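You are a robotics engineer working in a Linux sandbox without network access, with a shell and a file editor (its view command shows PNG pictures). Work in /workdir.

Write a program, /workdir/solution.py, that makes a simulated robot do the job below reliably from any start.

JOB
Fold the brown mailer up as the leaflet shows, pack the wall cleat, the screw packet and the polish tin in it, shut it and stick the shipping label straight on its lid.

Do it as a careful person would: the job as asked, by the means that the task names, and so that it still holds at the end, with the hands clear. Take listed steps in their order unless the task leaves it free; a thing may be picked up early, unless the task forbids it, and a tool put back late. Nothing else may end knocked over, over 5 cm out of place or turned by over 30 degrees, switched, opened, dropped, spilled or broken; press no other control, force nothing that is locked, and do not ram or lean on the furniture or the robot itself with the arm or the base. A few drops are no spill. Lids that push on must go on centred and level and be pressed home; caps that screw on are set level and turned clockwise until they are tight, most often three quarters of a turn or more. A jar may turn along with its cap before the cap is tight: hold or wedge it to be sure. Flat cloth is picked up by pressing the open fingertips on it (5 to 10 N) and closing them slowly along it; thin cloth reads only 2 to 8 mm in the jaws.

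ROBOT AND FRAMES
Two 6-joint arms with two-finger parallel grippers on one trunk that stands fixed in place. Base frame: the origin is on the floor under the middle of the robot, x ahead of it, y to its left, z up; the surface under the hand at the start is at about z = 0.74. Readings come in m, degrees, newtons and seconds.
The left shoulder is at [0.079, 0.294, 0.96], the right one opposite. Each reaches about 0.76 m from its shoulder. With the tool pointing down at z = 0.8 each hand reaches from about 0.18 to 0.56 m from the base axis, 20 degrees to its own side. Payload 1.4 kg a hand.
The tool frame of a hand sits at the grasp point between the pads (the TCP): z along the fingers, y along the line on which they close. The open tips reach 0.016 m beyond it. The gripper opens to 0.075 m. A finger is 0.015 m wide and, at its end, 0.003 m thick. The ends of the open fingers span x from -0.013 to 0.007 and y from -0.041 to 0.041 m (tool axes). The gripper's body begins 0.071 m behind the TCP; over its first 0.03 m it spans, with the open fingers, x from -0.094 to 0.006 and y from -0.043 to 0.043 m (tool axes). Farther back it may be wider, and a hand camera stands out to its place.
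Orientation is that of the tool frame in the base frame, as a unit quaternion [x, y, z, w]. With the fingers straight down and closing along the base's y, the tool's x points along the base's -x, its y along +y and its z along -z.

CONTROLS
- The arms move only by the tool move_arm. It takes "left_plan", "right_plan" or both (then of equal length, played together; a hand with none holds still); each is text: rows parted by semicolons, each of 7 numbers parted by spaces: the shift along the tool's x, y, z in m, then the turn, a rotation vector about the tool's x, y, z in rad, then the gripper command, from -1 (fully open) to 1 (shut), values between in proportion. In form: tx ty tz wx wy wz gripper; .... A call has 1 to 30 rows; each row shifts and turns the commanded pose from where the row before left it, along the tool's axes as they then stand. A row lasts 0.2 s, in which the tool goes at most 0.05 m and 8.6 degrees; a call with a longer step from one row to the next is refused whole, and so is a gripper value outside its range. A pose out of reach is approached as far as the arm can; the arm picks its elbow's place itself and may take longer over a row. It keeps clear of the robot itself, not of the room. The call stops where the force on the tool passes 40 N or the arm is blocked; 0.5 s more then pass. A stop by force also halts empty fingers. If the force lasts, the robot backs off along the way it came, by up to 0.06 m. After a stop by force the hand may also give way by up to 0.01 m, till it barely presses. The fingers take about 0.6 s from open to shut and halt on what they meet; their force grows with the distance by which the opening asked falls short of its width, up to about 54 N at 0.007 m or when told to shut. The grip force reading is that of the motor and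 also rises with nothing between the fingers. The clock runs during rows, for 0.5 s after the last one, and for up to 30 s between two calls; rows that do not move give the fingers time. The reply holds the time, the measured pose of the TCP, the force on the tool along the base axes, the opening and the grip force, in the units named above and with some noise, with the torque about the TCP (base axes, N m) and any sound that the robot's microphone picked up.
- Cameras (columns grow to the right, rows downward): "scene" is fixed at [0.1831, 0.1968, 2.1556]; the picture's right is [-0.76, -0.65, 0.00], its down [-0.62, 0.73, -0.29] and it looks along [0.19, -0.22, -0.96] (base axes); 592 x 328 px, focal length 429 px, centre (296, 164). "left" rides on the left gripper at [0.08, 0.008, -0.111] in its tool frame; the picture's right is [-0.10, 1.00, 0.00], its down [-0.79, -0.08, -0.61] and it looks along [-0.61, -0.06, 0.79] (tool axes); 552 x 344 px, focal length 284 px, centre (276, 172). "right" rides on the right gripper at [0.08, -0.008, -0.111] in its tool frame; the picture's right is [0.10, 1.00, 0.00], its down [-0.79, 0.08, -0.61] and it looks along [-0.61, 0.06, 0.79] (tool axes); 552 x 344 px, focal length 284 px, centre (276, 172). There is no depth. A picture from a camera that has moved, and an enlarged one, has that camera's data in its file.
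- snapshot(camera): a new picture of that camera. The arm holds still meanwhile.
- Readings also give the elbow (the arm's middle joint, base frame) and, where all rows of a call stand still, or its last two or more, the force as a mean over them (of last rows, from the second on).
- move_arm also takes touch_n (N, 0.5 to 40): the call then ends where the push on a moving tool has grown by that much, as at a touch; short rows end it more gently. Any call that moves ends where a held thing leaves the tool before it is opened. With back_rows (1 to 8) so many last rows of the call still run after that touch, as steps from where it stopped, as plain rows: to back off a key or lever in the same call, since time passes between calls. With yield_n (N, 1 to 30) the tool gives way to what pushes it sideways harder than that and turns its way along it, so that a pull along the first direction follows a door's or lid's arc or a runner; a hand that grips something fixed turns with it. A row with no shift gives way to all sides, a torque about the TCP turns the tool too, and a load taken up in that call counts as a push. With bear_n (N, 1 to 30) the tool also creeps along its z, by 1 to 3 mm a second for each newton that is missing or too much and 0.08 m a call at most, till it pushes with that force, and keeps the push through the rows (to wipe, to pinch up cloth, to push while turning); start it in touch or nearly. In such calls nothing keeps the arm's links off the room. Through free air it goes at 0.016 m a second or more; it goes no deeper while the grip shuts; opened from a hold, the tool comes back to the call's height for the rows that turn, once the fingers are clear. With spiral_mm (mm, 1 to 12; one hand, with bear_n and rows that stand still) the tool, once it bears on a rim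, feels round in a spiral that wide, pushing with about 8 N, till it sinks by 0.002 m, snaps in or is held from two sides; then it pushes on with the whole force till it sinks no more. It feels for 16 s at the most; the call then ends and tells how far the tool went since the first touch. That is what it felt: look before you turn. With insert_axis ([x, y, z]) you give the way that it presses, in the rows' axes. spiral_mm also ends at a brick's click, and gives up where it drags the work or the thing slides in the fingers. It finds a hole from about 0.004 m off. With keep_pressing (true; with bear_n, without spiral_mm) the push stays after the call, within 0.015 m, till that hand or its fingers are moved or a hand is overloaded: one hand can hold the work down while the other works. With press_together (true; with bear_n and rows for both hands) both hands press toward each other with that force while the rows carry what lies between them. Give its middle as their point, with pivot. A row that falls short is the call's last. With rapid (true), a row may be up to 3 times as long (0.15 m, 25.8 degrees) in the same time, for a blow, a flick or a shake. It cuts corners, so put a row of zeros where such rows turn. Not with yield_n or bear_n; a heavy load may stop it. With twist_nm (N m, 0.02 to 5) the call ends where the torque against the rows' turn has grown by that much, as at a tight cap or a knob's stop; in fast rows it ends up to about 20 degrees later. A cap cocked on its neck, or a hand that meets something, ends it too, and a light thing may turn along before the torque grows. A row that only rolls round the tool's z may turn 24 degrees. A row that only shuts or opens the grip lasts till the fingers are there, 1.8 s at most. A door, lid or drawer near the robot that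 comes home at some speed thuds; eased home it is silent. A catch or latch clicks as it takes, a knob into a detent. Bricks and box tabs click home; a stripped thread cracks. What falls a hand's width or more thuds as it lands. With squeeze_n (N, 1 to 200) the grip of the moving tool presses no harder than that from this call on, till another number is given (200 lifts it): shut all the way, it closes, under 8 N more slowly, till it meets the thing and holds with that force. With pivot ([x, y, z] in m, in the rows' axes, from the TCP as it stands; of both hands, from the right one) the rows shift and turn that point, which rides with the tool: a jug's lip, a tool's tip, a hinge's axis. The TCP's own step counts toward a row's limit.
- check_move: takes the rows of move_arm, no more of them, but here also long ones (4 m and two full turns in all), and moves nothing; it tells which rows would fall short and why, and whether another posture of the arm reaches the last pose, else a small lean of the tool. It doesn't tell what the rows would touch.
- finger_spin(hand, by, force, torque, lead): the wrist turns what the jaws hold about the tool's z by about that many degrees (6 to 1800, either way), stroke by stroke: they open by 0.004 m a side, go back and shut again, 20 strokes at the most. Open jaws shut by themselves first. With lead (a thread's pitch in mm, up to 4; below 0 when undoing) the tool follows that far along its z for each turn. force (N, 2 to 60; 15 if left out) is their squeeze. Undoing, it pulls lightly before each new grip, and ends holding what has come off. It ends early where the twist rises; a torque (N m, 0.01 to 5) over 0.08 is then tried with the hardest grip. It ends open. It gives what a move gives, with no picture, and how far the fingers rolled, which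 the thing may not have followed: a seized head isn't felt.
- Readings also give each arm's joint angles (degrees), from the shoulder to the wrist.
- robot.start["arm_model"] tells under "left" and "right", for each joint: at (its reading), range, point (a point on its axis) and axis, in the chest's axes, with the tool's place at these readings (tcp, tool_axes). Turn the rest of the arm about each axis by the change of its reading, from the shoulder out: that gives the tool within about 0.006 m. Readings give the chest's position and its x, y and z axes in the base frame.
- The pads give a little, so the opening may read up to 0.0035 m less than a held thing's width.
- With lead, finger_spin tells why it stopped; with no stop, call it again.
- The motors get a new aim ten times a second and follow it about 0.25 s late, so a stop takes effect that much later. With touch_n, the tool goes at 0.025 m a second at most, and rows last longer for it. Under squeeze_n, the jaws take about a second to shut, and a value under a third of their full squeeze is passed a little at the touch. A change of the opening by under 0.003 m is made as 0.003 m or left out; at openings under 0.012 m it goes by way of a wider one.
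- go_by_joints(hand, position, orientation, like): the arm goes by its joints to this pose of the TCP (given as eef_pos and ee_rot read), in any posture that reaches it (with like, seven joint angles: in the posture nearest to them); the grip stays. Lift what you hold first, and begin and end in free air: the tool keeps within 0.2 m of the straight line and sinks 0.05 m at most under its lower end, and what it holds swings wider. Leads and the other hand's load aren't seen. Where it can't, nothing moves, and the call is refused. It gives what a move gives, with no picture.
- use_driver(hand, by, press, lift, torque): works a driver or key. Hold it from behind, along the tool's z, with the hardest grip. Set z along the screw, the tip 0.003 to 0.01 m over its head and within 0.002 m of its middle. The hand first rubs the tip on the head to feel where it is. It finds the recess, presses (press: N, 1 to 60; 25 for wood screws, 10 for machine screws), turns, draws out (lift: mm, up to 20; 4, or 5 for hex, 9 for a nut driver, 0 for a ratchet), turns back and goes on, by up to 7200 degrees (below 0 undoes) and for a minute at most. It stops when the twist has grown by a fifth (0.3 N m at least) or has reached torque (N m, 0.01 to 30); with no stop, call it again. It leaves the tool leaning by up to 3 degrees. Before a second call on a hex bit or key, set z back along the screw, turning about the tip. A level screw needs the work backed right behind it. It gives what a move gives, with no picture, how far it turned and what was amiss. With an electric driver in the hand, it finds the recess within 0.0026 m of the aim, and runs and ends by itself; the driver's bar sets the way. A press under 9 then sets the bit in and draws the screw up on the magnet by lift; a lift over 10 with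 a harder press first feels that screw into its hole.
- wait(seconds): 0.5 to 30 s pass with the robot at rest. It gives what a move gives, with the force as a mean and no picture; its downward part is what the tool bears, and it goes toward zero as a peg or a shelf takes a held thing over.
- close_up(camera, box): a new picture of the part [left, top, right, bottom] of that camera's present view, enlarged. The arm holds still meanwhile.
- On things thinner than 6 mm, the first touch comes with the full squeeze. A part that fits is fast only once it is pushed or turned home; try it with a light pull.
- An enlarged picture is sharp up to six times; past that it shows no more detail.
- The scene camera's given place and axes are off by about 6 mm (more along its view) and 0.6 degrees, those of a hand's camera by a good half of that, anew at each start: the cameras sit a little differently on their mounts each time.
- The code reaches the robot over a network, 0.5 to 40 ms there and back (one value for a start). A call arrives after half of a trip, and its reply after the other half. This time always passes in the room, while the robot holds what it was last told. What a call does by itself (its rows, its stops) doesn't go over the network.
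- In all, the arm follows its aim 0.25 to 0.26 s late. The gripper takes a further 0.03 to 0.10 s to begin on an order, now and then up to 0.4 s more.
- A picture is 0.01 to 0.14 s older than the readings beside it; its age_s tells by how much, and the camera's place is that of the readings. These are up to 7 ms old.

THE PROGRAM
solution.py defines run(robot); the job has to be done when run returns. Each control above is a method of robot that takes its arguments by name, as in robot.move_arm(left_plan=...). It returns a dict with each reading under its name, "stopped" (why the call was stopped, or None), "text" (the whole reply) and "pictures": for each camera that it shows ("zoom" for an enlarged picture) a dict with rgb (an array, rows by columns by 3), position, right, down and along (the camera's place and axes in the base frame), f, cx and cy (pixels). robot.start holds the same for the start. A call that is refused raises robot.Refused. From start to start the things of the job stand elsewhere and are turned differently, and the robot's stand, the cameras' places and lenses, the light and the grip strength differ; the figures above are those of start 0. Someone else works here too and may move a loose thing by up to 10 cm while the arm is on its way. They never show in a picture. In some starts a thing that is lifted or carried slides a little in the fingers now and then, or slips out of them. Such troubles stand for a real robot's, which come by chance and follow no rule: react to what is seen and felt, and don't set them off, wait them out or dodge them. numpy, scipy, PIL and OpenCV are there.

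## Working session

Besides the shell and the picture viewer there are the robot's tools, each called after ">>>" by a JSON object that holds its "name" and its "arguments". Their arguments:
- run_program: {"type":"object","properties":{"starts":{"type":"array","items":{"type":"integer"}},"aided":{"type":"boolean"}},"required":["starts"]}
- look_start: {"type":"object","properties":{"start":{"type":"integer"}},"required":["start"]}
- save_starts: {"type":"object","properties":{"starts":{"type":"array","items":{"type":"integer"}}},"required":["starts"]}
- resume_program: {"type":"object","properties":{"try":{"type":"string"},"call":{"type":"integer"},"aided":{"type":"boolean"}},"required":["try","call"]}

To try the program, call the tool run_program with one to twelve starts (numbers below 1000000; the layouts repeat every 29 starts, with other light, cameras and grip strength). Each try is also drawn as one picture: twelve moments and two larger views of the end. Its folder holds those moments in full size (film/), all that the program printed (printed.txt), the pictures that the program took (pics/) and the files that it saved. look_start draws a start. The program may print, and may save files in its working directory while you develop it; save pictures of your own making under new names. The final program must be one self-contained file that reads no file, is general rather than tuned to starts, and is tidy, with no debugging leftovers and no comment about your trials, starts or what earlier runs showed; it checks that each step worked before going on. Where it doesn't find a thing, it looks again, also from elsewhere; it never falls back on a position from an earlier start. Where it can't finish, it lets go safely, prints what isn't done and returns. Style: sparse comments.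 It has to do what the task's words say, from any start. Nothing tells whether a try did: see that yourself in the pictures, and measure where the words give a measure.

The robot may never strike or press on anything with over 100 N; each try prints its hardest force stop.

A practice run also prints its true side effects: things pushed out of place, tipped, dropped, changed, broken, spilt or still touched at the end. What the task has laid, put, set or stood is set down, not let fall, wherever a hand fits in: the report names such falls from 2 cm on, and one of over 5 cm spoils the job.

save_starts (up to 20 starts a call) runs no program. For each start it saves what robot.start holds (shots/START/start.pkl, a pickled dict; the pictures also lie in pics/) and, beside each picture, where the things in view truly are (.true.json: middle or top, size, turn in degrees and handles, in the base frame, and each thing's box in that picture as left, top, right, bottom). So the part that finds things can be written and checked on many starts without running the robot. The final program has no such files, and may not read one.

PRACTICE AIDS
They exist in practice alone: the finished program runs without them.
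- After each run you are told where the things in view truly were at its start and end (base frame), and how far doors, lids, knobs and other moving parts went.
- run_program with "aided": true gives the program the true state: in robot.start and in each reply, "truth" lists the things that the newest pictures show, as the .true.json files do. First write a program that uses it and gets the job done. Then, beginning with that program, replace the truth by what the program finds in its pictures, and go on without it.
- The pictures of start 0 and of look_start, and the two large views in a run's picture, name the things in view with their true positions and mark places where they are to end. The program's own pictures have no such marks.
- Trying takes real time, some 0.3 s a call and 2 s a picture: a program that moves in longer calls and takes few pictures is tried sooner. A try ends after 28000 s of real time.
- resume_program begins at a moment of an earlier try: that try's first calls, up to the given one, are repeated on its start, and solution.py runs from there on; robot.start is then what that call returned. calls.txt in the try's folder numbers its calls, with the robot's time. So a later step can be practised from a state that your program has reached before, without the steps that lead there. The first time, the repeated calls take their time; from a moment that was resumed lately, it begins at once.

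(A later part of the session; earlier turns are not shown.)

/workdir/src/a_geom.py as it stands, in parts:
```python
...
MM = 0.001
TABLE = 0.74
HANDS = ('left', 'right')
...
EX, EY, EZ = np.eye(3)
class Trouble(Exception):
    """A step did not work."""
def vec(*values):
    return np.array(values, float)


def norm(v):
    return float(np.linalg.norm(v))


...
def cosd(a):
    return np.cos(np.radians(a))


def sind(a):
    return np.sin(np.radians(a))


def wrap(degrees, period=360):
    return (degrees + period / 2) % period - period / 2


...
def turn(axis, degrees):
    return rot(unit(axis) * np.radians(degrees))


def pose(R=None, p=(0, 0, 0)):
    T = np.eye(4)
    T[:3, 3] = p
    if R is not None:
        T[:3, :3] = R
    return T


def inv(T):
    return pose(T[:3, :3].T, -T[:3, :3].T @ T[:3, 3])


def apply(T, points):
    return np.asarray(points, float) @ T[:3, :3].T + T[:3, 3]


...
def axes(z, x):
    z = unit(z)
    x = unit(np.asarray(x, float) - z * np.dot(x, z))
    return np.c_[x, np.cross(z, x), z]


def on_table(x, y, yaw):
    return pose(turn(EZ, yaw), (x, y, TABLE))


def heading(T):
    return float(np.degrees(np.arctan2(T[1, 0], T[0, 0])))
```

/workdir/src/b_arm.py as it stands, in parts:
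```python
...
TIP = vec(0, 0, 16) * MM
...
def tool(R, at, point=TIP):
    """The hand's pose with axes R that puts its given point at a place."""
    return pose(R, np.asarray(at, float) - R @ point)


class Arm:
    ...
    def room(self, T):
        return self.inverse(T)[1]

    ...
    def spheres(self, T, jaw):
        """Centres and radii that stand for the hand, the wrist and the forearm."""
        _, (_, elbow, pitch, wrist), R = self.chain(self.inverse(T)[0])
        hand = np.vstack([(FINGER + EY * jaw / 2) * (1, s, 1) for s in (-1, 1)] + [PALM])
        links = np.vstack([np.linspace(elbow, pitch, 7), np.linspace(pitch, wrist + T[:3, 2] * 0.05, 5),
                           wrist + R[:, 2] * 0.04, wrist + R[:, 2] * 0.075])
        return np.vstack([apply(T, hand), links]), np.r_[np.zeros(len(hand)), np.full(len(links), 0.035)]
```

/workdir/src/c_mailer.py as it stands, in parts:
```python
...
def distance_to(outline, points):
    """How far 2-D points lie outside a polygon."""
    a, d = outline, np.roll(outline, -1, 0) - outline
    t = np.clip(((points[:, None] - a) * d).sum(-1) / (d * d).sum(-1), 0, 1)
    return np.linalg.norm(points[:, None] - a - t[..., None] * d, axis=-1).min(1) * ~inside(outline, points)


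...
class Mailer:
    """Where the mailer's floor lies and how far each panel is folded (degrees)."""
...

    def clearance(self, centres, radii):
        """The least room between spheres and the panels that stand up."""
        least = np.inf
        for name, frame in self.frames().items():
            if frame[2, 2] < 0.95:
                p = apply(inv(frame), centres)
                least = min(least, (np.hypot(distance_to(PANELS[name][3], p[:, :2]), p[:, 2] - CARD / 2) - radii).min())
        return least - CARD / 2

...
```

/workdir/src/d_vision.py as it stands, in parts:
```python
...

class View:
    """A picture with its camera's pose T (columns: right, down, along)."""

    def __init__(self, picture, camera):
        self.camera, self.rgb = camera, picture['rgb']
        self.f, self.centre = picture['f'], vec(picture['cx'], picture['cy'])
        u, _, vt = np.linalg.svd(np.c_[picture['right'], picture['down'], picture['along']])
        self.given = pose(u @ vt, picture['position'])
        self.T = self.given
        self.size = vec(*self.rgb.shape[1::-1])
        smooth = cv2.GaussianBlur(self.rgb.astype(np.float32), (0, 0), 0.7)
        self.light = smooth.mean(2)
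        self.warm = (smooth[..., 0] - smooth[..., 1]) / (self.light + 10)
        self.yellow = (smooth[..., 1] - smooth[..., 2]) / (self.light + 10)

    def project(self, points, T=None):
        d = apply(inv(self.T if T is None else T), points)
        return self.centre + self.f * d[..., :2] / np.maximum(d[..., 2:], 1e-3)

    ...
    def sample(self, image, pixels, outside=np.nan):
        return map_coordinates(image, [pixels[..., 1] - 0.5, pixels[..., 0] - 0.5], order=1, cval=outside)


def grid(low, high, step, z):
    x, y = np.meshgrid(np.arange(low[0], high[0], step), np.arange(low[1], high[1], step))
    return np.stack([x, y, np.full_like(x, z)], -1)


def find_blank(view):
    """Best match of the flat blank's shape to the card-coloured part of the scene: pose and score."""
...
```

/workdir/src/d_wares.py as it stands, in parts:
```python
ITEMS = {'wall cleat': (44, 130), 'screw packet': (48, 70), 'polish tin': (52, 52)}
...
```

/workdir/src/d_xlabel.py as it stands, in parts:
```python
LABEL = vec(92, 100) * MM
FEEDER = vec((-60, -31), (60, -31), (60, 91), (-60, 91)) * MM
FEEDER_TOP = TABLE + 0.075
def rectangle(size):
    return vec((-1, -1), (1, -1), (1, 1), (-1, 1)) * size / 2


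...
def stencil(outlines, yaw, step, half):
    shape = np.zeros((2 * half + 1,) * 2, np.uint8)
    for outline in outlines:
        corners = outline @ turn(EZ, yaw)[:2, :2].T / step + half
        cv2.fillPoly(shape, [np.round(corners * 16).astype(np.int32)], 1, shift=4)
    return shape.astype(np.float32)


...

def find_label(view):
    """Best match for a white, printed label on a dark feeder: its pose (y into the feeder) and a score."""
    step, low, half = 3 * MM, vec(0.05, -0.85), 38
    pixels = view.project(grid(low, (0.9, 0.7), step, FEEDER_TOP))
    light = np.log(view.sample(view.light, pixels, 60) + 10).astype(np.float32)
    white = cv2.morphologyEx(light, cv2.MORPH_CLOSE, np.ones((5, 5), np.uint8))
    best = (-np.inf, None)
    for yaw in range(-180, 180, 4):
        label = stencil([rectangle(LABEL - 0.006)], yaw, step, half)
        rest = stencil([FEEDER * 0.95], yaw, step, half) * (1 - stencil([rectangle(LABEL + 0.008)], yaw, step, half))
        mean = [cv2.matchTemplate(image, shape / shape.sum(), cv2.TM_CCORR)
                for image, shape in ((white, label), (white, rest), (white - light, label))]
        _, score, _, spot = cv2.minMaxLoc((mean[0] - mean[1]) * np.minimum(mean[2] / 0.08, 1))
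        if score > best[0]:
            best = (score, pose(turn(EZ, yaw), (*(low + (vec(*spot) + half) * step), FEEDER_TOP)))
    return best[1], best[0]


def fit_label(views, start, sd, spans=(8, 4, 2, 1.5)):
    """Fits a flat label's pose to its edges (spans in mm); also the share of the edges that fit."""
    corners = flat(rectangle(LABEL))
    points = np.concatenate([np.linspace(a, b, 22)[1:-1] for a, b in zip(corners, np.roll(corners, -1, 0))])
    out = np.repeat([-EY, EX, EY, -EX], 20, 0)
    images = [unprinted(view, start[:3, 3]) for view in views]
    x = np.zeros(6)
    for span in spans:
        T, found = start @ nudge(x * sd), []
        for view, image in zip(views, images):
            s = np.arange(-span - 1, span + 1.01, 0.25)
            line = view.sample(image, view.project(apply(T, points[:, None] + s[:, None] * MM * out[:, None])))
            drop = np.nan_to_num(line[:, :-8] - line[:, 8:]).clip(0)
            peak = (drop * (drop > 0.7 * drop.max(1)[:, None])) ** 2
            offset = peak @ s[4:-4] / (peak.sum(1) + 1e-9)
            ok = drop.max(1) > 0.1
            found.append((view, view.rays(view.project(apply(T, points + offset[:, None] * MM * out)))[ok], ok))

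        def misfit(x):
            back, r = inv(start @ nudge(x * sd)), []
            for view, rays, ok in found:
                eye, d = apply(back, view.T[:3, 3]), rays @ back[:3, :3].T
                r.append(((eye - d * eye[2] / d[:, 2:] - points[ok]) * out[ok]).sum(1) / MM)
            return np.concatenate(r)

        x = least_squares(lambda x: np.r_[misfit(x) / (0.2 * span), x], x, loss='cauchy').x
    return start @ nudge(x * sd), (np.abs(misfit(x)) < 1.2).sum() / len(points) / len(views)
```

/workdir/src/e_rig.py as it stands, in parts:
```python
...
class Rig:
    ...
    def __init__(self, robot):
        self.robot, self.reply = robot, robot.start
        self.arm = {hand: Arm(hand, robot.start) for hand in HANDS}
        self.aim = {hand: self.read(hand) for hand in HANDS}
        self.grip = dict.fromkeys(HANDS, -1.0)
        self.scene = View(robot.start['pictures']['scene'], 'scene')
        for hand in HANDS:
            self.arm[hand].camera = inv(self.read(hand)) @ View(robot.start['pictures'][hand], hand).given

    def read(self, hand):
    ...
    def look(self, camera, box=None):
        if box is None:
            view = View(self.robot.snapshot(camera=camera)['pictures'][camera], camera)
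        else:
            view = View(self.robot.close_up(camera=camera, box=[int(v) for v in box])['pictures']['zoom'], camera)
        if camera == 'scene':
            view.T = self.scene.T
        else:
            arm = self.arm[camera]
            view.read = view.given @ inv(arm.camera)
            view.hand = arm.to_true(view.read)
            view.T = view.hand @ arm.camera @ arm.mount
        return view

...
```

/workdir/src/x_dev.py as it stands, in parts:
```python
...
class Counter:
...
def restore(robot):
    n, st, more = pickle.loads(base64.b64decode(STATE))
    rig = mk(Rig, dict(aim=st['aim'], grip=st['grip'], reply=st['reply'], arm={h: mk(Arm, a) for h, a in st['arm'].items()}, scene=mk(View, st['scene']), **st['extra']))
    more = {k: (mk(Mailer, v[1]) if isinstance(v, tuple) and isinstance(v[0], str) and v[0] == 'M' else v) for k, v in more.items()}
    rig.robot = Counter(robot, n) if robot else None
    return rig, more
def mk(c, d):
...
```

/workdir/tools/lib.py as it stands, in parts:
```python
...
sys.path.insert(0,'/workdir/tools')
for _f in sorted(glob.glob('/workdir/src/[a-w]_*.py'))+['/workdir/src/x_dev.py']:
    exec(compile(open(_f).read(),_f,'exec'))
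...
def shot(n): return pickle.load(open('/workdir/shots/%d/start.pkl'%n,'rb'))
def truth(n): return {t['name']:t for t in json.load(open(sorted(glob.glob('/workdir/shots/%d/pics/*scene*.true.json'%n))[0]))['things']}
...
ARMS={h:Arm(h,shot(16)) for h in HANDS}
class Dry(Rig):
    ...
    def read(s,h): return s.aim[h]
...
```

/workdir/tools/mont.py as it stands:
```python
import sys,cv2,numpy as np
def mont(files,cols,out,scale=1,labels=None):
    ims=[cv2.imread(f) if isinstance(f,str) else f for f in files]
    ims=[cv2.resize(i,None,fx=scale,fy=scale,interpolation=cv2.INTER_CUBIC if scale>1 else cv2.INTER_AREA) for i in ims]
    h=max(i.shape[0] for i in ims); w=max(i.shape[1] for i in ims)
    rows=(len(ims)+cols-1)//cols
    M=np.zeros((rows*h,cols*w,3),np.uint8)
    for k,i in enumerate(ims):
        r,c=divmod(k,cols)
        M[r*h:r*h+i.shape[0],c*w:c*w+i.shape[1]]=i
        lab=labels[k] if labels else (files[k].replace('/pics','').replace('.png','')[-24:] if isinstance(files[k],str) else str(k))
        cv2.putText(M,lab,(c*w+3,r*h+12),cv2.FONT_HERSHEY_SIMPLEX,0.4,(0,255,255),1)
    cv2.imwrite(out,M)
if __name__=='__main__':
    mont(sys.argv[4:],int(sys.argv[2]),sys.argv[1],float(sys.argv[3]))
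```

View /workdir/v/a.png

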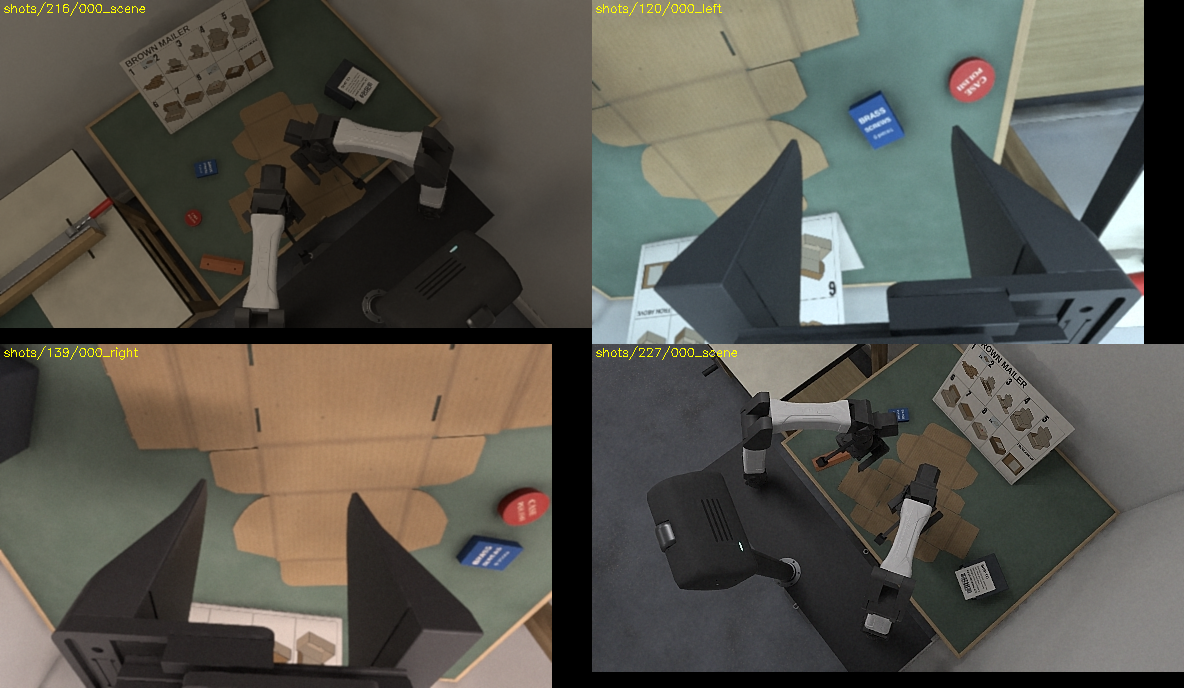

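```bash
cd /workdir; python3 - <<'E'
import re
p='src/d_vision.py'; s=open(p).read()
s=s.replace('''class View:
    """A picture with its camera's pose T (columns: right, down, along)."""

    def __init__(self, picture, camera):
        self.camera, self.rgb = camera, picture['rgb']
''','''MAT = vec(77, 90, 81)  # the colour to which the table's green mat is balanced


def greenness(rgb):
    return 1 - (rgb[..., 0] + rgb[..., 2] + 4) / (2 * rgb[..., 1] + 4)


def balance(rgb):
    """Channel gains that take out a camera's colour cast, or None where it sees too little of the mat."""
    smooth = cv2.GaussianBlur(rgb.astype(np.float32), (0, 0), 2)
    mat = smooth[(greenness(smooth) > 0.08) & (smooth[..., 1] > 0.5 * np.median(smooth[..., 1]))]
    return MAT / np.median(mat, 0) if len(mat) > 4000 else None


class View:
    """A picture with its camera's pose T (columns: right, down, along)."""

    def __init__(self, picture, gain=None):
        self.rgb = picture['rgb'].astype(np.float32) * np.float32(1 if gain is None else gain)
''').replace("smooth = cv2.GaussianBlur(self.rgb.astype(np.float32), (0, 0), 0.7)","smooth = cv2.GaussianBlur(self.rgb, (0, 0), 0.7)")
open(p,'w').write(s)
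p='src/e_rig.py'; s=open(p).read()
s=s.replace('''        self.scene = View(robot.start['pictures']['scene'], 'scene')
        for hand in HANDS:
            self.arm[hand].camera = inv(self.read(hand)) @ View(robot.start['pictures'][hand], hand).given
''','''        pictures = robot.start['pictures']
        self.gain = {camera: balance(picture['rgb']) for camera, picture in pictures.items()}
        self.scene = View(pictures['scene'])
        for hand in HANDS:
            self.arm[hand].camera = inv(self.read(hand)) @ View(pictures[hand]).given
''').replace('''            view = View(self.robot.snapshot(camera=camera)['pictures'][camera], camera)
        else:
            view = View(self.robot.close_up(camera=camera, box=[int(v) for v in box])['pictures']['zoom'], camera)
''','''            picture = self.robot.snapshot(camera=camera)['pictures'][camera]
        else:
            picture = self.robot.close_up(camera=camera, box=[int(v) for v in box])['pictures']['zoom']
        if self.gain[camera] is None:
            self.gain[camera] = balance(picture['rgb'])
        view = View(picture, self.gain[camera])
''')
open(p,'w').write(s)
p='src/x_dev.py'; s=open(p).read()
s=s.replace("    rig.robot = Counter(robot, n) if robot else None","    rig.robot = Counter(robot, n) if robot else None\n    if not hasattr(rig,'gain'): rig.gain=dict.fromkeys(('scene','left','right'))")
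open(p,'w').write(s)
p='src/d_xlabel.py'; s=open(p).read()
a=s.index('def find_label'); b=s.index('def fit_label')
s=s[:a]+'''def find_label(view, bench):
    """Best match for a white, printed label on a dark feeder: its pose (y into the feeder) and a score."""
    step, half = 3 * MM, 38
    low = vec(bench.front, bench.right) - half * step
    pixels = view.project(grid(low, vec(bench.back, bench.left) + half * step, step, FEEDER_TOP))
    light = np.log(view.sample(view.light, pixels, 60) + 10).astype(np.float32)
    white = cv2.morphologyEx(light, cv2.MORPH_CLOSE, np.ones((5, 5), np.uint8))
    neutral = (np.hypot(view.sample(view.warm, pixels, 1), view.sample(view.yellow, pixels, 1)) < 0.09)
    best = (-np.inf, None)
    for yaw in range(-180, 1, 4):
        label = stencil([rectangle(LABEL - 0.006)], yaw, step, half)
        rest = stencil([FEEDER * 0.95], yaw, step, half) * (1 - stencil([rectangle(LABEL + 0.008)], yaw, step, half))

        def mean(image, shape):
            return cv2.matchTemplate(np.float32(image), shape / shape.sum(), cv2.TM_CCORR)

        contrast = mean(white, label) - mean(white, rest)
        _, score, _, spot = cv2.minMaxLoc(contrast * np.minimum(mean(white - light, label) / 0.08, 1) * mean(neutral, label))
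        if score > best[0]:
            best = (score, pose(turn(EZ, yaw), (*(low + (vec(*spot) + half) * step), FEEDER_TOP)))
    return best[1], best[0]


'''+s[b:]
s+='''

class Bench:
    """The free part of the table, up to the leaflet's foot, and the label on its feeder."""

    def __init__(self, views):
        step, low = 5 * MM, vec(0.1, -0.95)
        ground = grid(low, (1.15, 0.75), step, TABLE)
        mat, paper = np.zeros(ground.shape[:2], bool), np.ones(ground.shape[:2], bool)
        for view in views:
            pixels = view.project(ground)
            mat |= view.sample(greenness(cv2.GaussianBlur(view.rgb, (0, 0), 1.2)), pixels, 0) > 0.07
            paper &= (view.sample(view.light, pixels, 0) > 1.35 * MAT.mean()) & (view.sample(view.warm, pixels, 1) < 0.08)
        mat = cv2.morphologyEx(np.uint8(mat), cv2.MORPH_OPEN, np.ones((3, 3), np.uint8))
        xs, ys = ground[0, mat.sum(0) > 15, 0], ground[mat.sum(1) > 15, 0, 1]
        if len(xs) < 60 or len(ys) < 100:
            raise Trouble('the table is not to be seen')
        self.front, self.right, self.left = xs[0], ys[0], ys[-1]
        x, y = ground[..., 0], ground[..., 1]
        paper &= (x > self.front + 0.35) & (x < xs[-1]) & (y > self.right + 0.02) & (y < self.left - 0.02)
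        count, parts, stats, _ = cv2.connectedComponentsWithStats(np.uint8(paper))
        self.back = x[parts == 1 + stats[1:, cv2.CC_STAT_AREA].argmax()].min() if count > 1 else xs[-1]
        self.label = None
'''
open(p,'w').write(s)
E
cat > /tmp/t.py <<'E'
exec(open('/workdir/tools/lib.py').read())
for n in sorted(map(int,os.listdir('shots'))):
    s=shot(n); t=truth(n); p=s['pictures']['scene']; v=View(p,balance(p['rgb']))
    b=Bench([v]); L,sc=find_label(v,b); l=t.get('shipping label')
    P,sb=find_blank(v); m=t['brown mailer']
    print('%3d %2d f%.2f b%.2f r%.2f l%.2f'%(n,n%29,b.front,b.back,b.right,b.left),'lab %.2f'%sc,'%4.0f %4.0f %4.0f'%(*((L[:2,3]-l['centre'][:2])*1000),heading(L)-l['yaw']) if l else '-','blank %.2f %3.0f %3.0f'%(sb,norm(P[:2,3]-m['centre'][:2])*1000,wrap(heading(P)-m['yaw'])),[None if balance(s['pictures'][h]['rgb']) is None else '' for h in HANDS].count(None))
E
python3 /tmp/t.py
```

```text
  0  0 f0.31 b0.82 r-0.52 l0.40 lab 0.68    1    6   81 blank 0.69   1   1 0
  1  1 f0.25 b0.76 r-0.48 l0.44 lab 0.83  -10    2    9 blank 0.73   8  -1 0
  2  2 f0.26 b0.77 r-0.53 l0.40 lab 1.09   -2    4    2 blank 0.71   8  -1 0
  3  3 f0.30 b0.82 r-0.58 l0.34 lab 0.79   -8   -2   91 blank 0.74  10   0 0
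  4  4 f0.17 b0.63 r-0.53 l0.38 lab 0.78    3   -6    4 blank 0.58   9   0 0
  5  5 f0.27 b0.74 r-0.49 l0.42 lab 0.66   14  303   78 blank 0.65  19  -2 0
  6  6 f0.31 b0.79 r-0.58 l0.34 lab 1.00   -6   -1    3 blank 0.68   6   0 0
  7  7 f0.25 b0.77 r-0.48 l0.46 lab 0.89   -2   -3   -1 blank 0.68   7   0 0
  8  8 f0.32 b0.83 r-0.52 l0.42 lab 0.58   11   10    2 blank 0.77  19   1 0
  9  9 f0.25 b0.75 r-0.48 l0.44 lab 0.41  -23   -3   73 blank 0.83  15   1 0
 10 10 f0.21 b0.71 r-0.54 l0.39 lab 1.18    2   -8   94 blank 0.66   4  -1 0
 11 11 f0.27 b0.76 r-0.55 l0.37 lab 0.60    2  -16    0 blank 0.88  18   1 0
 12 12 f0.26 b0.74 r-0.46 l0.45 lab 0.81    4   -2    4 blank 0.70   8   1 0
 13 13 f0.27 b0.77 r-0.59 l0.33 lab 0.87    7  -11    2 blank 0.64  16   0 0
 14 14 f0.18 b0.68 r-0.49 l0.44 lab 0.59  137  269   64 blank 0.62  11  -1 0
 15 15 f0.26 b0.78 r-0.58 l0.34 lab 0.90   -1    0    0 blank 0.72   1   0 0
 16 16 f0.26 b0.76 r-0.48 l0.44 lab 0.81   -4    2  -87 blank 0.88   2  -1 0
 17 17 f0.32 b0.79 r-0.69 l0.75 lab 1.02   -1  -12   85 blank 0.88   6  -1 0
 18 18 f0.21 b0.71 r-0.53 l0.39 lab 0.52    5  -17   -6 blank 0.72   3  -1 0
 19 19 f0.16 b0.68 r-0.47 l0.45 lab 1.00   -3    3    0 blank 0.73   3  -1 0
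 20 20 f0.21 b0.70 r-0.50 l0.41 lab 0.62  102  303   17 blank 0.58  26  -1 0
 21 21 f0.26 b0.75 r-0.58 l0.34 lab 0.57   -4  -15    2 blank 0.69   6   0 0
 22 22 f0.27 b0.79 r-0.53 l0.40 lab 0.79    9    3   -1 blank 0.70  12  -1 0
 23 23 f0.18 b0.66 r-0.49 l0.43 lab 0.76  226  287   86 blank 0.55   8  -1 0
 24 24 f0.21 b0.73 r-0.53 l0.41 lab 0.77  162  232   66 blank 0.58   9   0 0
 25 25 f0.22 b0.74 r-0.52 l0.40 lab 0.59   84  261   58 blank 0.63  10   0 0
 26 26 f0.26 b0.77 r-0.47 l0.45 lab 0.83    2    9  -12 blank 0.66   7  -1 0
 27 27 f0.26 b0.74 r-0.47 l0.45 lab 0.98   -7    5   -3 blank 0.61   8   0 0
 28 28 f0.28 b0.80 r-0.48 l0.44 lab 1.04   13   -1    2 blank 0.69  20  -1 0
104 17 f0.31 b0.82 r-0.68 l0.25 lab 0.75    0  -13   85 blank 0.72   4  -1 0
110 23 f0.18 b0.68 r-0.49 l0.43 lab 0.66  107  321   74 blank 0.54  18  -1 0
120  4 f0.18 b0.65 r-0.52 l0.41 lab 0.70  108  375   72 blank 0.46  26   0 0
133 17 f0.31 b0.77 r-0.69 l0.75 lab 0.71  -59 1251  -35 blank 0.82   5  -1 0
139 23 f0.18 b0.67 r-0.49 l0.43 lab 0.66    5  -12   -2 blank 0.44  11  -1 0
150  5 f0.26 b0.73 r-0.47 l0.44 lab 0.66  -44  251   78 blank 0.69   5   1 0
161 16 f0.26 b0.75 r-0.48 l0.43 lab 0.80  -10   -2    1 blank 0.69  11  -1 0
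172 27 f0.26 b0.75 r-0.47 l0.45 lab 0.97   -2    8   -7 blank 0.67   4   0 0
183  9 f0.26 b0.77 r-0.47 l0.44 lab 0.41    2  -11   -3 blank 0.71   7  -2 0
194 20 f0.21 b0.71 r-0.53 l0.39 lab 0.68    3   -9   17 blank 0.59   8   2 0
205  2 f0.26 b0.76 r-0.53 l0.39 lab 1.09   -2    4  -94 blank 0.90   2  -1 0
216 13 f0.26 b0.75 r-0.58 l0.34 lab 0.82 -165  514 -106 blank 0.57   6   0 0
227 24 f0.20 b0.71 r-0.52 l0.40 lab 1.03  -12    8   -2 blank 0.71  16   0 0
238  6 f0.30 b0.78 r-0.58 l0.34 lab 0.94  -13   -3    3 blank 0.71  13   0 0
249 17 f0.34 b0.86 r-0.70 l0.75 lab 1.02   25  -24   85 blank 0.89  31  -1 0
255 23 f0.16 b0.65 r-0.47 l0.44 lab 0.83   -9    8   -2 blank 0.52   7  -1 0
271 10 f0.22 b0.72 r-0.54 l0.39 lab 0.86    4  -11   82 blank 0.66  11  -1 0
282 21 f0.27 b0.76 r-0.58 l0.34 lab 0.51    9  -18    2 blank 0.77   6   0 0
293  3 f0.32 b0.84 r-0.56 l0.30 lab 0.42  333  -74  103 blank 0.70   8   0 0
307 17 f0.30 b0.73 r-0.69 l0.75 lab 0.57   -4  -21   85 blank 0.68   8  -1 0
```

```bash
cd /workdir; python3 - <<'E'
p='src/d_xlabel.py'; s=open(p).read()
a=s.index('def find_label'); b=s.index('def fit_label')
s=s[:a]+'''def find_label(view, bench):
    """Best match for a white, printed label on a dark feeder on the mat: its pose, with y into the feeder."""
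    step, half = 3 * MM, 46
    low = vec(bench.front, bench.right) - half * step
    pixels = view.project(grid(low, vec(bench.back, bench.left) + half * step, step, FEEDER_TOP))
    light = np.log(view.sample(view.light, pixels, 60) + 10).astype(np.float32)
    white = cv2.morphologyEx(light, cv2.MORPH_CLOSE, np.ones((5, 5), np.uint8))
    green = view.sample(view.green, pixels, 0) > 0.06
    grey = ~green & (view.sample(view.warm, pixels, 1) < 0.09)

    def mean(image, shape):
        return cv2.matchTemplate(np.float32(image), shape / shape.sum(), cv2.TM_CCORR)

    best = (-np.inf, None)
    for yaw in range(-180, 1, 4):
        label, body, both, around = (stencil(outlines, yaw, step, half) for outlines in (
            [rectangle(LABEL - 0.006)], [FEEDER * 0.95], [rectangle(LABEL + 0.008)], [FEEDER * 1.25]))
        rest = body * (1 - both)
        match = ((mean(white, label) - mean(white, rest)) * np.minimum(mean(white - light, label) / 0.08, 1)
                 * mean(grey, label) * mean(grey, rest) ** 2 * mean(green, around * (1 - body) * (1 - both)))
        _, score, _, spot = cv2.minMaxLoc(match)
        if score > best[0]:
            best = (score, pose(turn(EZ, yaw), (*(low + (vec(*spot) + half) * step), FEEDER_TOP)))
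    return best[1], best[0]


'''+s[b:]
s=s.replace("view.sample(greenness(cv2.GaussianBlur(view.rgb, (0, 0), 1.2)), pixels, 0) > 0.07","view.sample(view.green, pixels, 0) > 0.07")
s=s.replace('''        xs, ys = ground[0, mat.sum(0) > 15, 0], ground[mat.sum(1) > 15, 0, 1]
''','''        xs, ys = ground[0, longest_run(mat.sum(0) > 15), 0], ground[longest_run(mat.sum(1) > 15), 0, 1]
''').replace('''

class Bench:''','''

def longest_run(flags):
    return max(np.split(np.arange(len(flags)), 1 + np.flatnonzero(np.diff(flags))), key=lambda run: flags[run].sum())


class Bench:''')
open(p,'w').write(s)
p='src/d_vision.py'; s=open(p).read()
s=s.replace('''        self.yellow = (smooth[..., 1] - smooth[..., 2]) / (self.light + 10)
''','''        self.yellow = (smooth[..., 1] - smooth[..., 2]) / (self.light + 10)
        self.green = greenness(cv2.GaussianBlur(self.rgb, (0, 0), 1.2))
''')
open(p,'w').write(s)
E
cat > /tmp/t.py <<'E'
exec(open('/workdir/tools/lib.py').read())
for k,n in enumerate(sorted(map(int,os.listdir('shots')))):
    s=shot(n); t=truth(n); p=s['pictures']['scene']; v=View(p,balance(p['rgb']))
    try: b=Bench([v])
    except Trouble: print(n,'no table'); continue
    L,sc=find_label(v,b); l=t.get('shipping label')
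    print('%3d %2d d%.2f w%.2f'%(n,n%29,b.back-b.front,b.left-b.right),'%.2f'%sc,'%4.0f %4.0f'%(norm(L[:2,3]-l['centre'][:2])*1000,heading(L)-l['yaw']) if l else '-',end='\n' if k%3==2 else '  |  ')
E
python3 /tmp/t.py
```

```text
0 no table
1 no table
2 no table
  3  3 d0.53 w0.53 0.51    9    3  |  4 no table
5 no table
6 no table
7 no table
  8  8 d0.51 w0.51 0.04  783 -106
9 no table
10 no table
 11 11 d0.49 w0.92 0.42   14    0
12 no table
13 no table
14 no table
 15 15 d0.52 w0.92 0.75    1    0  |  16 no table
17 no table
18 no table
19 no table
20 no table
21 no table
 22 22 d0.52 w0.51 0.16  656 -113  |  23 no table
24 no table
 25 25 d0.52 w0.50 0.41    9    2  |   26 26 d0.35 w0.93 0.14  749  -24
27 no table
28 no table
104 no table
110 no table
120 no table
133 no table
139 no table
150 no table
161 no table
172 no table
183 no table
194 no table
205 no table
216 no table
227 no table
238 no table
249 no table
255 no table
271 no table
282 no table
293  3 d0.52 w0.51 0.08  338   79
307 no table
```

```bash
cd /workdir; python3 - <<'E'
p='src/d_xlabel.py'; s=open(p).read()
a=s.index('def longest_run'); b=s.index('class Bench')
s=s[:a]+s[b:]
s=s.replace('''        xs, ys = ground[0, longest_run(mat.sum(0) > 15), 0], ground[longest_run(mat.sum(1) > 15), 0, 1]
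''','''        x, y = ground[..., 0], ground[..., 1]
        mat &= np.abs(y - (y * mat).sum() / (mat.sum() + 1)) < 0.65
        xs, ys = x[0, mat.sum(0) > 15], y[mat.sum(1) > 15, 0]
''').replace('''        x, y = ground[..., 0], ground[..., 1]
        paper''','''        paper''').replace("len(xs) < 60 or len(ys) < 100","len(xs) < 50 or len(ys) < 50")
open(p,'w').write(s)
E
python3 /tmp/t.py
```

```text
  0  0 d0.51 w0.92 0.46   12    1  |    1  1 d0.51 w0.92 0.51    7    1  |    2  2 d0.51 w0.93 0.75    7    2
  3  3 d0.52 w0.92 0.51    9    3  |    4  4 d0.46 w0.91 0.70    4   -0  |    5  5 d0.48 w0.92 0.42   13   -2
  6  6 d0.49 w0.92 0.72    6   -1  |    7  7 d0.52 w0.94 0.53    2    7  |    8  8 d0.51 w0.94 0.46   15    2
  9  9 d0.51 w0.92 0.09   15   57  |   10 10 d0.50 w0.93 0.74    8    2  |   11 11 d0.49 w0.92 0.42   14    0
 12 12 d0.48 w0.92 0.31    4    0  |   13 13 d0.50 w0.93 0.63   13    2  |   14 14 d0.50 w0.93 0.12   36   80
 15 15 d0.52 w0.92 0.75    1    0  |   16 16 d0.51 w0.92 0.69    7    1  |   17 17 d0.51 w0.93 0.56   13   81
 18 18 d0.50 w0.92 0.31    3   -6  |   19 19 d0.52 w0.92 0.66    7    0  |   20 20 d0.50 w0.92 0.35   26    1
 21 21 d0.50 w0.92 0.22   16    2  |   22 22 d0.52 w0.93 0.61    8   -1  |   23 23 d0.48 w0.92 0.31  370   86
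 24 24 d0.52 w0.94 0.35   16   -6  |   25 25 d0.52 w0.93 0.41    9    2  |   26 26 d0.51 w0.93 0.50   12   -4
 27 27 d0.49 w0.92 0.79   11   -3  |   28 28 d0.52 w0.92 0.74   16   -2  |  104 17 d0.51 w0.93 0.30    9   73
110 23 d0.50 w0.93 0.46   13    2  |  120  4 d0.47 w0.93 0.57   20   -0  |  133 17 d0.51 w0.93 0.17   21    1
139 23 d0.50 w0.93 0.57   13    2  |  150  5 d0.48 w0.91 0.46    5    2  |  161 16 d0.50 w0.91 0.62   10    1
172 27 d0.49 w0.92 0.66   11   -7  |  183  9 d0.51 w0.92 0.14   11   -3  |  194 20 d0.51 w0.92 0.49    3    1
205  2 d0.50 w0.92 0.90    4   -2  |  216 13 d0.50 w0.92 0.39   10    2  |  227 24 d0.51 w0.92 0.90   14    2
238  6 d0.49 w0.92 0.68   13    3  |  249 17 d0.52 w0.94 0.60   41   85  |  255 23 d0.49 w0.91 0.59   13   -2
271 10 d0.50 w0.93 0.61   11    2  |  282 21 d0.50 w0.92 0.18   17    2  |  293  3 d0.52 w0.86 0.08  338   79
307 17 d0.51 w0.93 0.29   24   89  |  
```

```bash
cd /workdir; python3 - <<'E'
p='src/d_xlabel.py'; s=open(p).read()
s=s.replace("for yaw in range(-180, 1, 4):","for yaw in range(-142, -37, 4):")
s+='''
    def clearance(self, centres, radii):
        """The least room between spheres and the feeder, the leaflet and the wall beside the table."""
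        p = apply(inv(self.label), centres)
        feeder = np.hypot(distance_to(FEEDER, p[:, :2]), p[:, 2].clip(0))
        leaflet = self.back + 0.35 * (centres[:, 2] - TABLE) - centres[:, 0]
        return (np.min([feeder, leaflet, centres[:, 1] - self.right + 0.04], 0) - radii).min()
'''
open(p,'w').write(s)
E
cat >> tools/lib.py <<'E'
def layout(n):
    s=shot(n); t=truth(n); p=s['pictures']['scene']; b=Bench([View(p,balance(p['rgb']))])
    for k in [n]+[k for k in map(int,os.listdir('/workdir/shots')) if k%29==n%29]:
        l=truth(k).get('shipping label')
        if l: break
    b.label=pose(turn(EZ,l['yaw']),l['centre']); m=t['brown mailer']
    return b,Mailer(on_table(*m['centre'][:2],m['yaw'])),{k:on_table(*t[k]['centre'][:2],t[k]['yaw']) for k in ITEMS if k in t}
E
cat > /tmp/t.py <<'E'
exec(open('/workdir/tools/lib.py').read())
arm=ARMS['right']
def hand(F,beta,lean,roll,y,z):
    R=F[:3,:3]@turn(EX,90-beta)@turn(EY,lean)@turn(EZ,roll)@axes(-EZ,-EY)
    return tool(R,apply(F,vec(np.clip(lean,-35,35)*0.8,y,z)*MM))
def margin(b,T,jaw):
    c,r=arm.spheres(T,jaw); far=np.linalg.norm(c-apply(T,TIP),axis=1)
    pad=np.clip(0.015-0.3*far,0,1)*0+r
    return min(b.clearance(c,r)/MM+ 0,((np.maximum(c[:,0]-0.162,c[:,2]-0.862)-r).min())/MM,(c[:,2]-r-TABLE).min()/MM,2*arm.room(T))
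for n in range(29):
    b,m,_=layout(n); L=b.label; res=[]
    for roll in (90,-90):
        for lean in range(-60,61,15):
            for beta in (25,35,45,55):
                g=min(margin(b,hand(L,beta,lean,roll,y,z),j)+e for y,z,j,e in ((-60,2,0.03,0),(-36,2,0.03,12),(-20,62,0,0)))
                if g>10: res.append((roll,lean,beta,round(g)))
    out=[]
    Y=0 if b.left>0.3 else -0.08
    for X,yaw in ((0.38,-90),(0.43,-90),(0.38,-65),(0.38,-115),(0.43,-50)):
        P=on_table(X,Y,yaw)@pose(None,vec(20,0,70)*MM); ok=[]
        for roll,lean in sorted({r[:2] for r in res},key=lambda r:abs(r[1])):
            g,beta=max((min(margin(b,hand(P,beta,lean,roll,y,z),0.01) for y,z in ((50-82*cosd(beta+6),82*sind(beta+6)+15),(-28,14),(-70,12))),beta) for beta in (45,55,65))
            if g>10: ok.append('%+d/%d/%d:%d/%d'%(roll/90,lean,max([r for r in res if r[:2]==(roll,lean)],key=lambda r:r[3])[2],max(r[3] for r in res if r[:2]==(roll,lean)),g))
        if ok: out.append('(%.2f,%d) '%(X,yaw)+' '.join(ok[:3])); break
    print(n,round(heading(L)),len(res),*out, '' if out else sorted({r[:2] for r in res}))
E
python3 /tmp/t.py
```

```text
0 -81 38 (0.38,-90) +1/0/25:23/57 +1/-15/35:23/46 
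1 -53 4 (0.43,-50) -1/-45/35:21/10 
2 -54 9 (0.43,-50) -1/-30/35:22/38 -1/-45/35:21/10 
3 -103 34 (0.38,-90) +1/0/45:22/57 +1/-15/35:20/46 +1/15/35:18/54 
4 -116 24 (0.38,-90) +1/0/35:23/57 +1/-15/35:23/46 +1/15/55:17/54 
5 -122 12 (0.38,-90) +1/0/45:19/57 +1/-15/45:20/46 
6 -115 40 (0.38,-90) +1/0/35:25/57 +1/-15/35:23/46 +1/15/35:23/54 
7 -107 28 (0.38,-90) +1/0/45:22/57 +1/-15/35:23/46 +1/15/45:20/54 
8 -74 30 (0.38,-90) +1/0/25:17/57 +1/-15/35:23/46 
9 -73 1 (0.43,-50) -1/-15/55:11/58 
10 -94 31 (0.38,-90) +1/0/55:19/57 +1/-15/45:18/46 +1/15/55:15/54 
11 -64 8 (0.43,-50) -1/-15/35:23/58 -1/-30/45:17/38 -1/-45/55:10/10 
12 -80 4 (0.43,-50) -1/-15/55:15/58 +1/-45/55:14/54 +1/-60/35:11/22 
13 -74 26 (0.38,-90) +1/-15/35:15/46 
14 -108 0 []
15 -88 19 (0.38,-90) +1/0/55:14/57 +1/-15/55:17/46 
16 -81 35 (0.38,-90) +1/0/35:24/57 +1/-15/35:23/46 +1/15/25:22/54 
17 -101 35 (0.38,-90) +1/0/25:20/57 +1/-15/35:23/59 +1/-30/35:22/36 
18 -70 5 (0.43,-50) -1/-15/35:20/58 -1/-30/55:16/38 +1/-60/45:10/22 
19 -76 9 (0.38,-90) +1/-15/55:10/46 
20 -61 0 []
21 -90 12 (0.38,-90) +1/-15/55:15/46 
22 -67 0 []
23 -118 3 (0.43,-50) +1/-45/45:14/54 +1/-60/45:10/22 
24 -110 20 (0.38,-90) +1/0/55:19/57 +1/-15/35:21/46 +1/15/55:17/54 
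25 -102 0 []
26 -88 4 (0.38,-65) +1/-30/55:13/37 
27 -105 10 (0.38,-90) +1/0/55:14/57 +1/-15/45:20/46 
28 -58 15 (0.38,-65) +1/-30/35:15/37 
```

```bash
cd /workdir; cat > /tmp/t.py <<'E'
exec(open('/workdir/tools/lib.py').read())
arm=ARMS['right']
def hand(F,beta,lean,roll,y,z):
    R=F[:3,:3]@turn(EX,90-beta)@turn(EY,lean)@turn(EZ,roll)@axes(-EZ,-EY)
    return tool(R,apply(F,vec(np.clip(lean,-35,35)*0.8,y,z)*MM))
def margin(b,T,jaw):
    c,r=arm.spheres(T,jaw); p=apply(inv(b.label),c)
    return vec((np.hypot(distance_to(FEEDER,p[:,:2]),p[:,2].clip(0))-r).min()/MM+8,(c[:,1]-b.right+0.04-r).min()/MM,((np.maximum(c[:,0]-0.162,c[:,2]-0.862)-r).min())/MM,(c[:,2]-r-TABLE).min()/MM,2*arm.room(T))
np.set_printoptions(precision=0)
for n in (1,9,12,14,18,20,22,23,25,26):
    b,m,_=layout(n); L=b.label; res=[]
    for roll in (90,-90):
        for lean in range(-90,91,10):
            for beta in range(15,86,10):
                g=np.min([margin(b,hand(L,beta,lean,roll,y,z),j) for y,z,j in ((-50,3,0.03),(-36,4,0.03),(-20,62,0))],0)
                res.append((g.min(),roll,lean,beta,g))
    print(n,L[:2,3]*100,round(heading(L)),round(b.right,2))
    for roll in (90,-90):
      for lim in (45,65,85):
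        r=max([r for r in res if r[3]<=lim and r[1]==roll],key=lambda r:r[0]); 
        if r[0]>0: print('     ',*r[1:])
E
python3 /tmp/t.py
```

```text
1 [ 48. -40.] -53 -0.48
      -90 -40 45 [20. 24. 64. 63. 37.]
      -90 -40 45 [20. 24. 64. 63. 37.]
      -90 -40 45 [20. 24. 64. 63. 37.]
9 [ 33. -40.] -73 -0.48
      90 -70 45 [ 10. 135.   8.   3.  24.]
      90 -50 65 [ 12. 133.  10.  39.  12.]
      90 -20 75 [14. 66. 20. 71. 17.]
      -90 -20 45 [21. 31.  4. 64.  2.]
      -90 -20 65 [16. 47. 30. 69. 26.]
      -90 -20 65 [16. 47. 30. 69. 26.]
12 [ 35. -38.] -80 -0.46
      90 -50 45 [ 17. 135.  19.  32.  23.]
      90 -10 65 [17. 37. 41. 70. 22.]
      90 -10 65 [17. 37. 41. 70. 22.]
      -90 -10 45 [22. 10. 19. 65. 11.]
      -90 -10 65 [17. 25. 50. 70. 41.]
      -90 -10 65 [17. 25. 50. 70. 41.]
14 [ 25. -39.] -108 -0.49
      90 -60 45 [ 13. 174.   2.  17.  40.]
      90 -60 65 [  8. 173.  11.  21.  39.]
      90 -20 85 [ 11. 113.  13.  74.  45.]
      -90 -30 85 [ 10. 122.  11.  73.   9.]
18 [ 40. -39.] -70 -0.53
      90 -60 45 [ 13. 184.  12.  17.  25.]
      90 -30 65 [ 16. 136.  56.  68.  23.]
      90 -30 65 [ 16. 136.  56.  68.  23.]
      -90 -10 45 [22. 40. 52. 65. 43.]
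      -90 -10 45 [22. 40. 52. 65. 43.]
      -90 -10 45 [22. 40. 52. 65. 43.]
20 [ 31. -44.] -61 -0.5
      -90 -20 85 [11. 10. 27. 74. 60.]
22 [ 34. -44.] -67 -0.53
      90 -50 85 [  8. 126.  20.  49.   9.]
      -90 -20 45 [21.  2. 13. 64. 31.]
      -90 -20 65 [16. 31. 30. 69. 46.]
      -90 -20 65 [16. 31. 30. 69. 46.]
23 [ 26. -36.] -118 -0.49
      90 -40 45 [ 20. 198.  18.  47.  57.]
      90 -40 45 [ 20. 198.  18.  47.  57.]
      90 -40 45 [ 20. 198.  18.  47.  57.]
      -90 -10 85 [12. 97. 11. 75. 27.]
25 [ 28. -39.] -102 -0.52
      90 -60 45 [ 13. 207.  13.  17.  52.]
      90 -40 65 [ 15. 205.  18.  58.  54.]
      90 0 75 [16. 91. 18. 73. 27.]
      -90 -30 65 [ 16. 166.   8.  68.  12.]
      -90 -10 75 [ 15. 109.  15.  72.  29.]
26 [ 33. -38.] -88 -0.47
      90 -40 45 [ 20. 160.  20.  47.  24.]
      90 -40 45 [ 20. 160.  20.  47.  24.]
      90 -40 45 [ 20. 160.  20.  47.  24.]
      -90 0 45 [23.  2. 11. 66. 13.]
      -90 -10 65 [17. 62. 35. 70. 29.]
      -90 -10 65 [17. 62. 35. 70. 29.]
```

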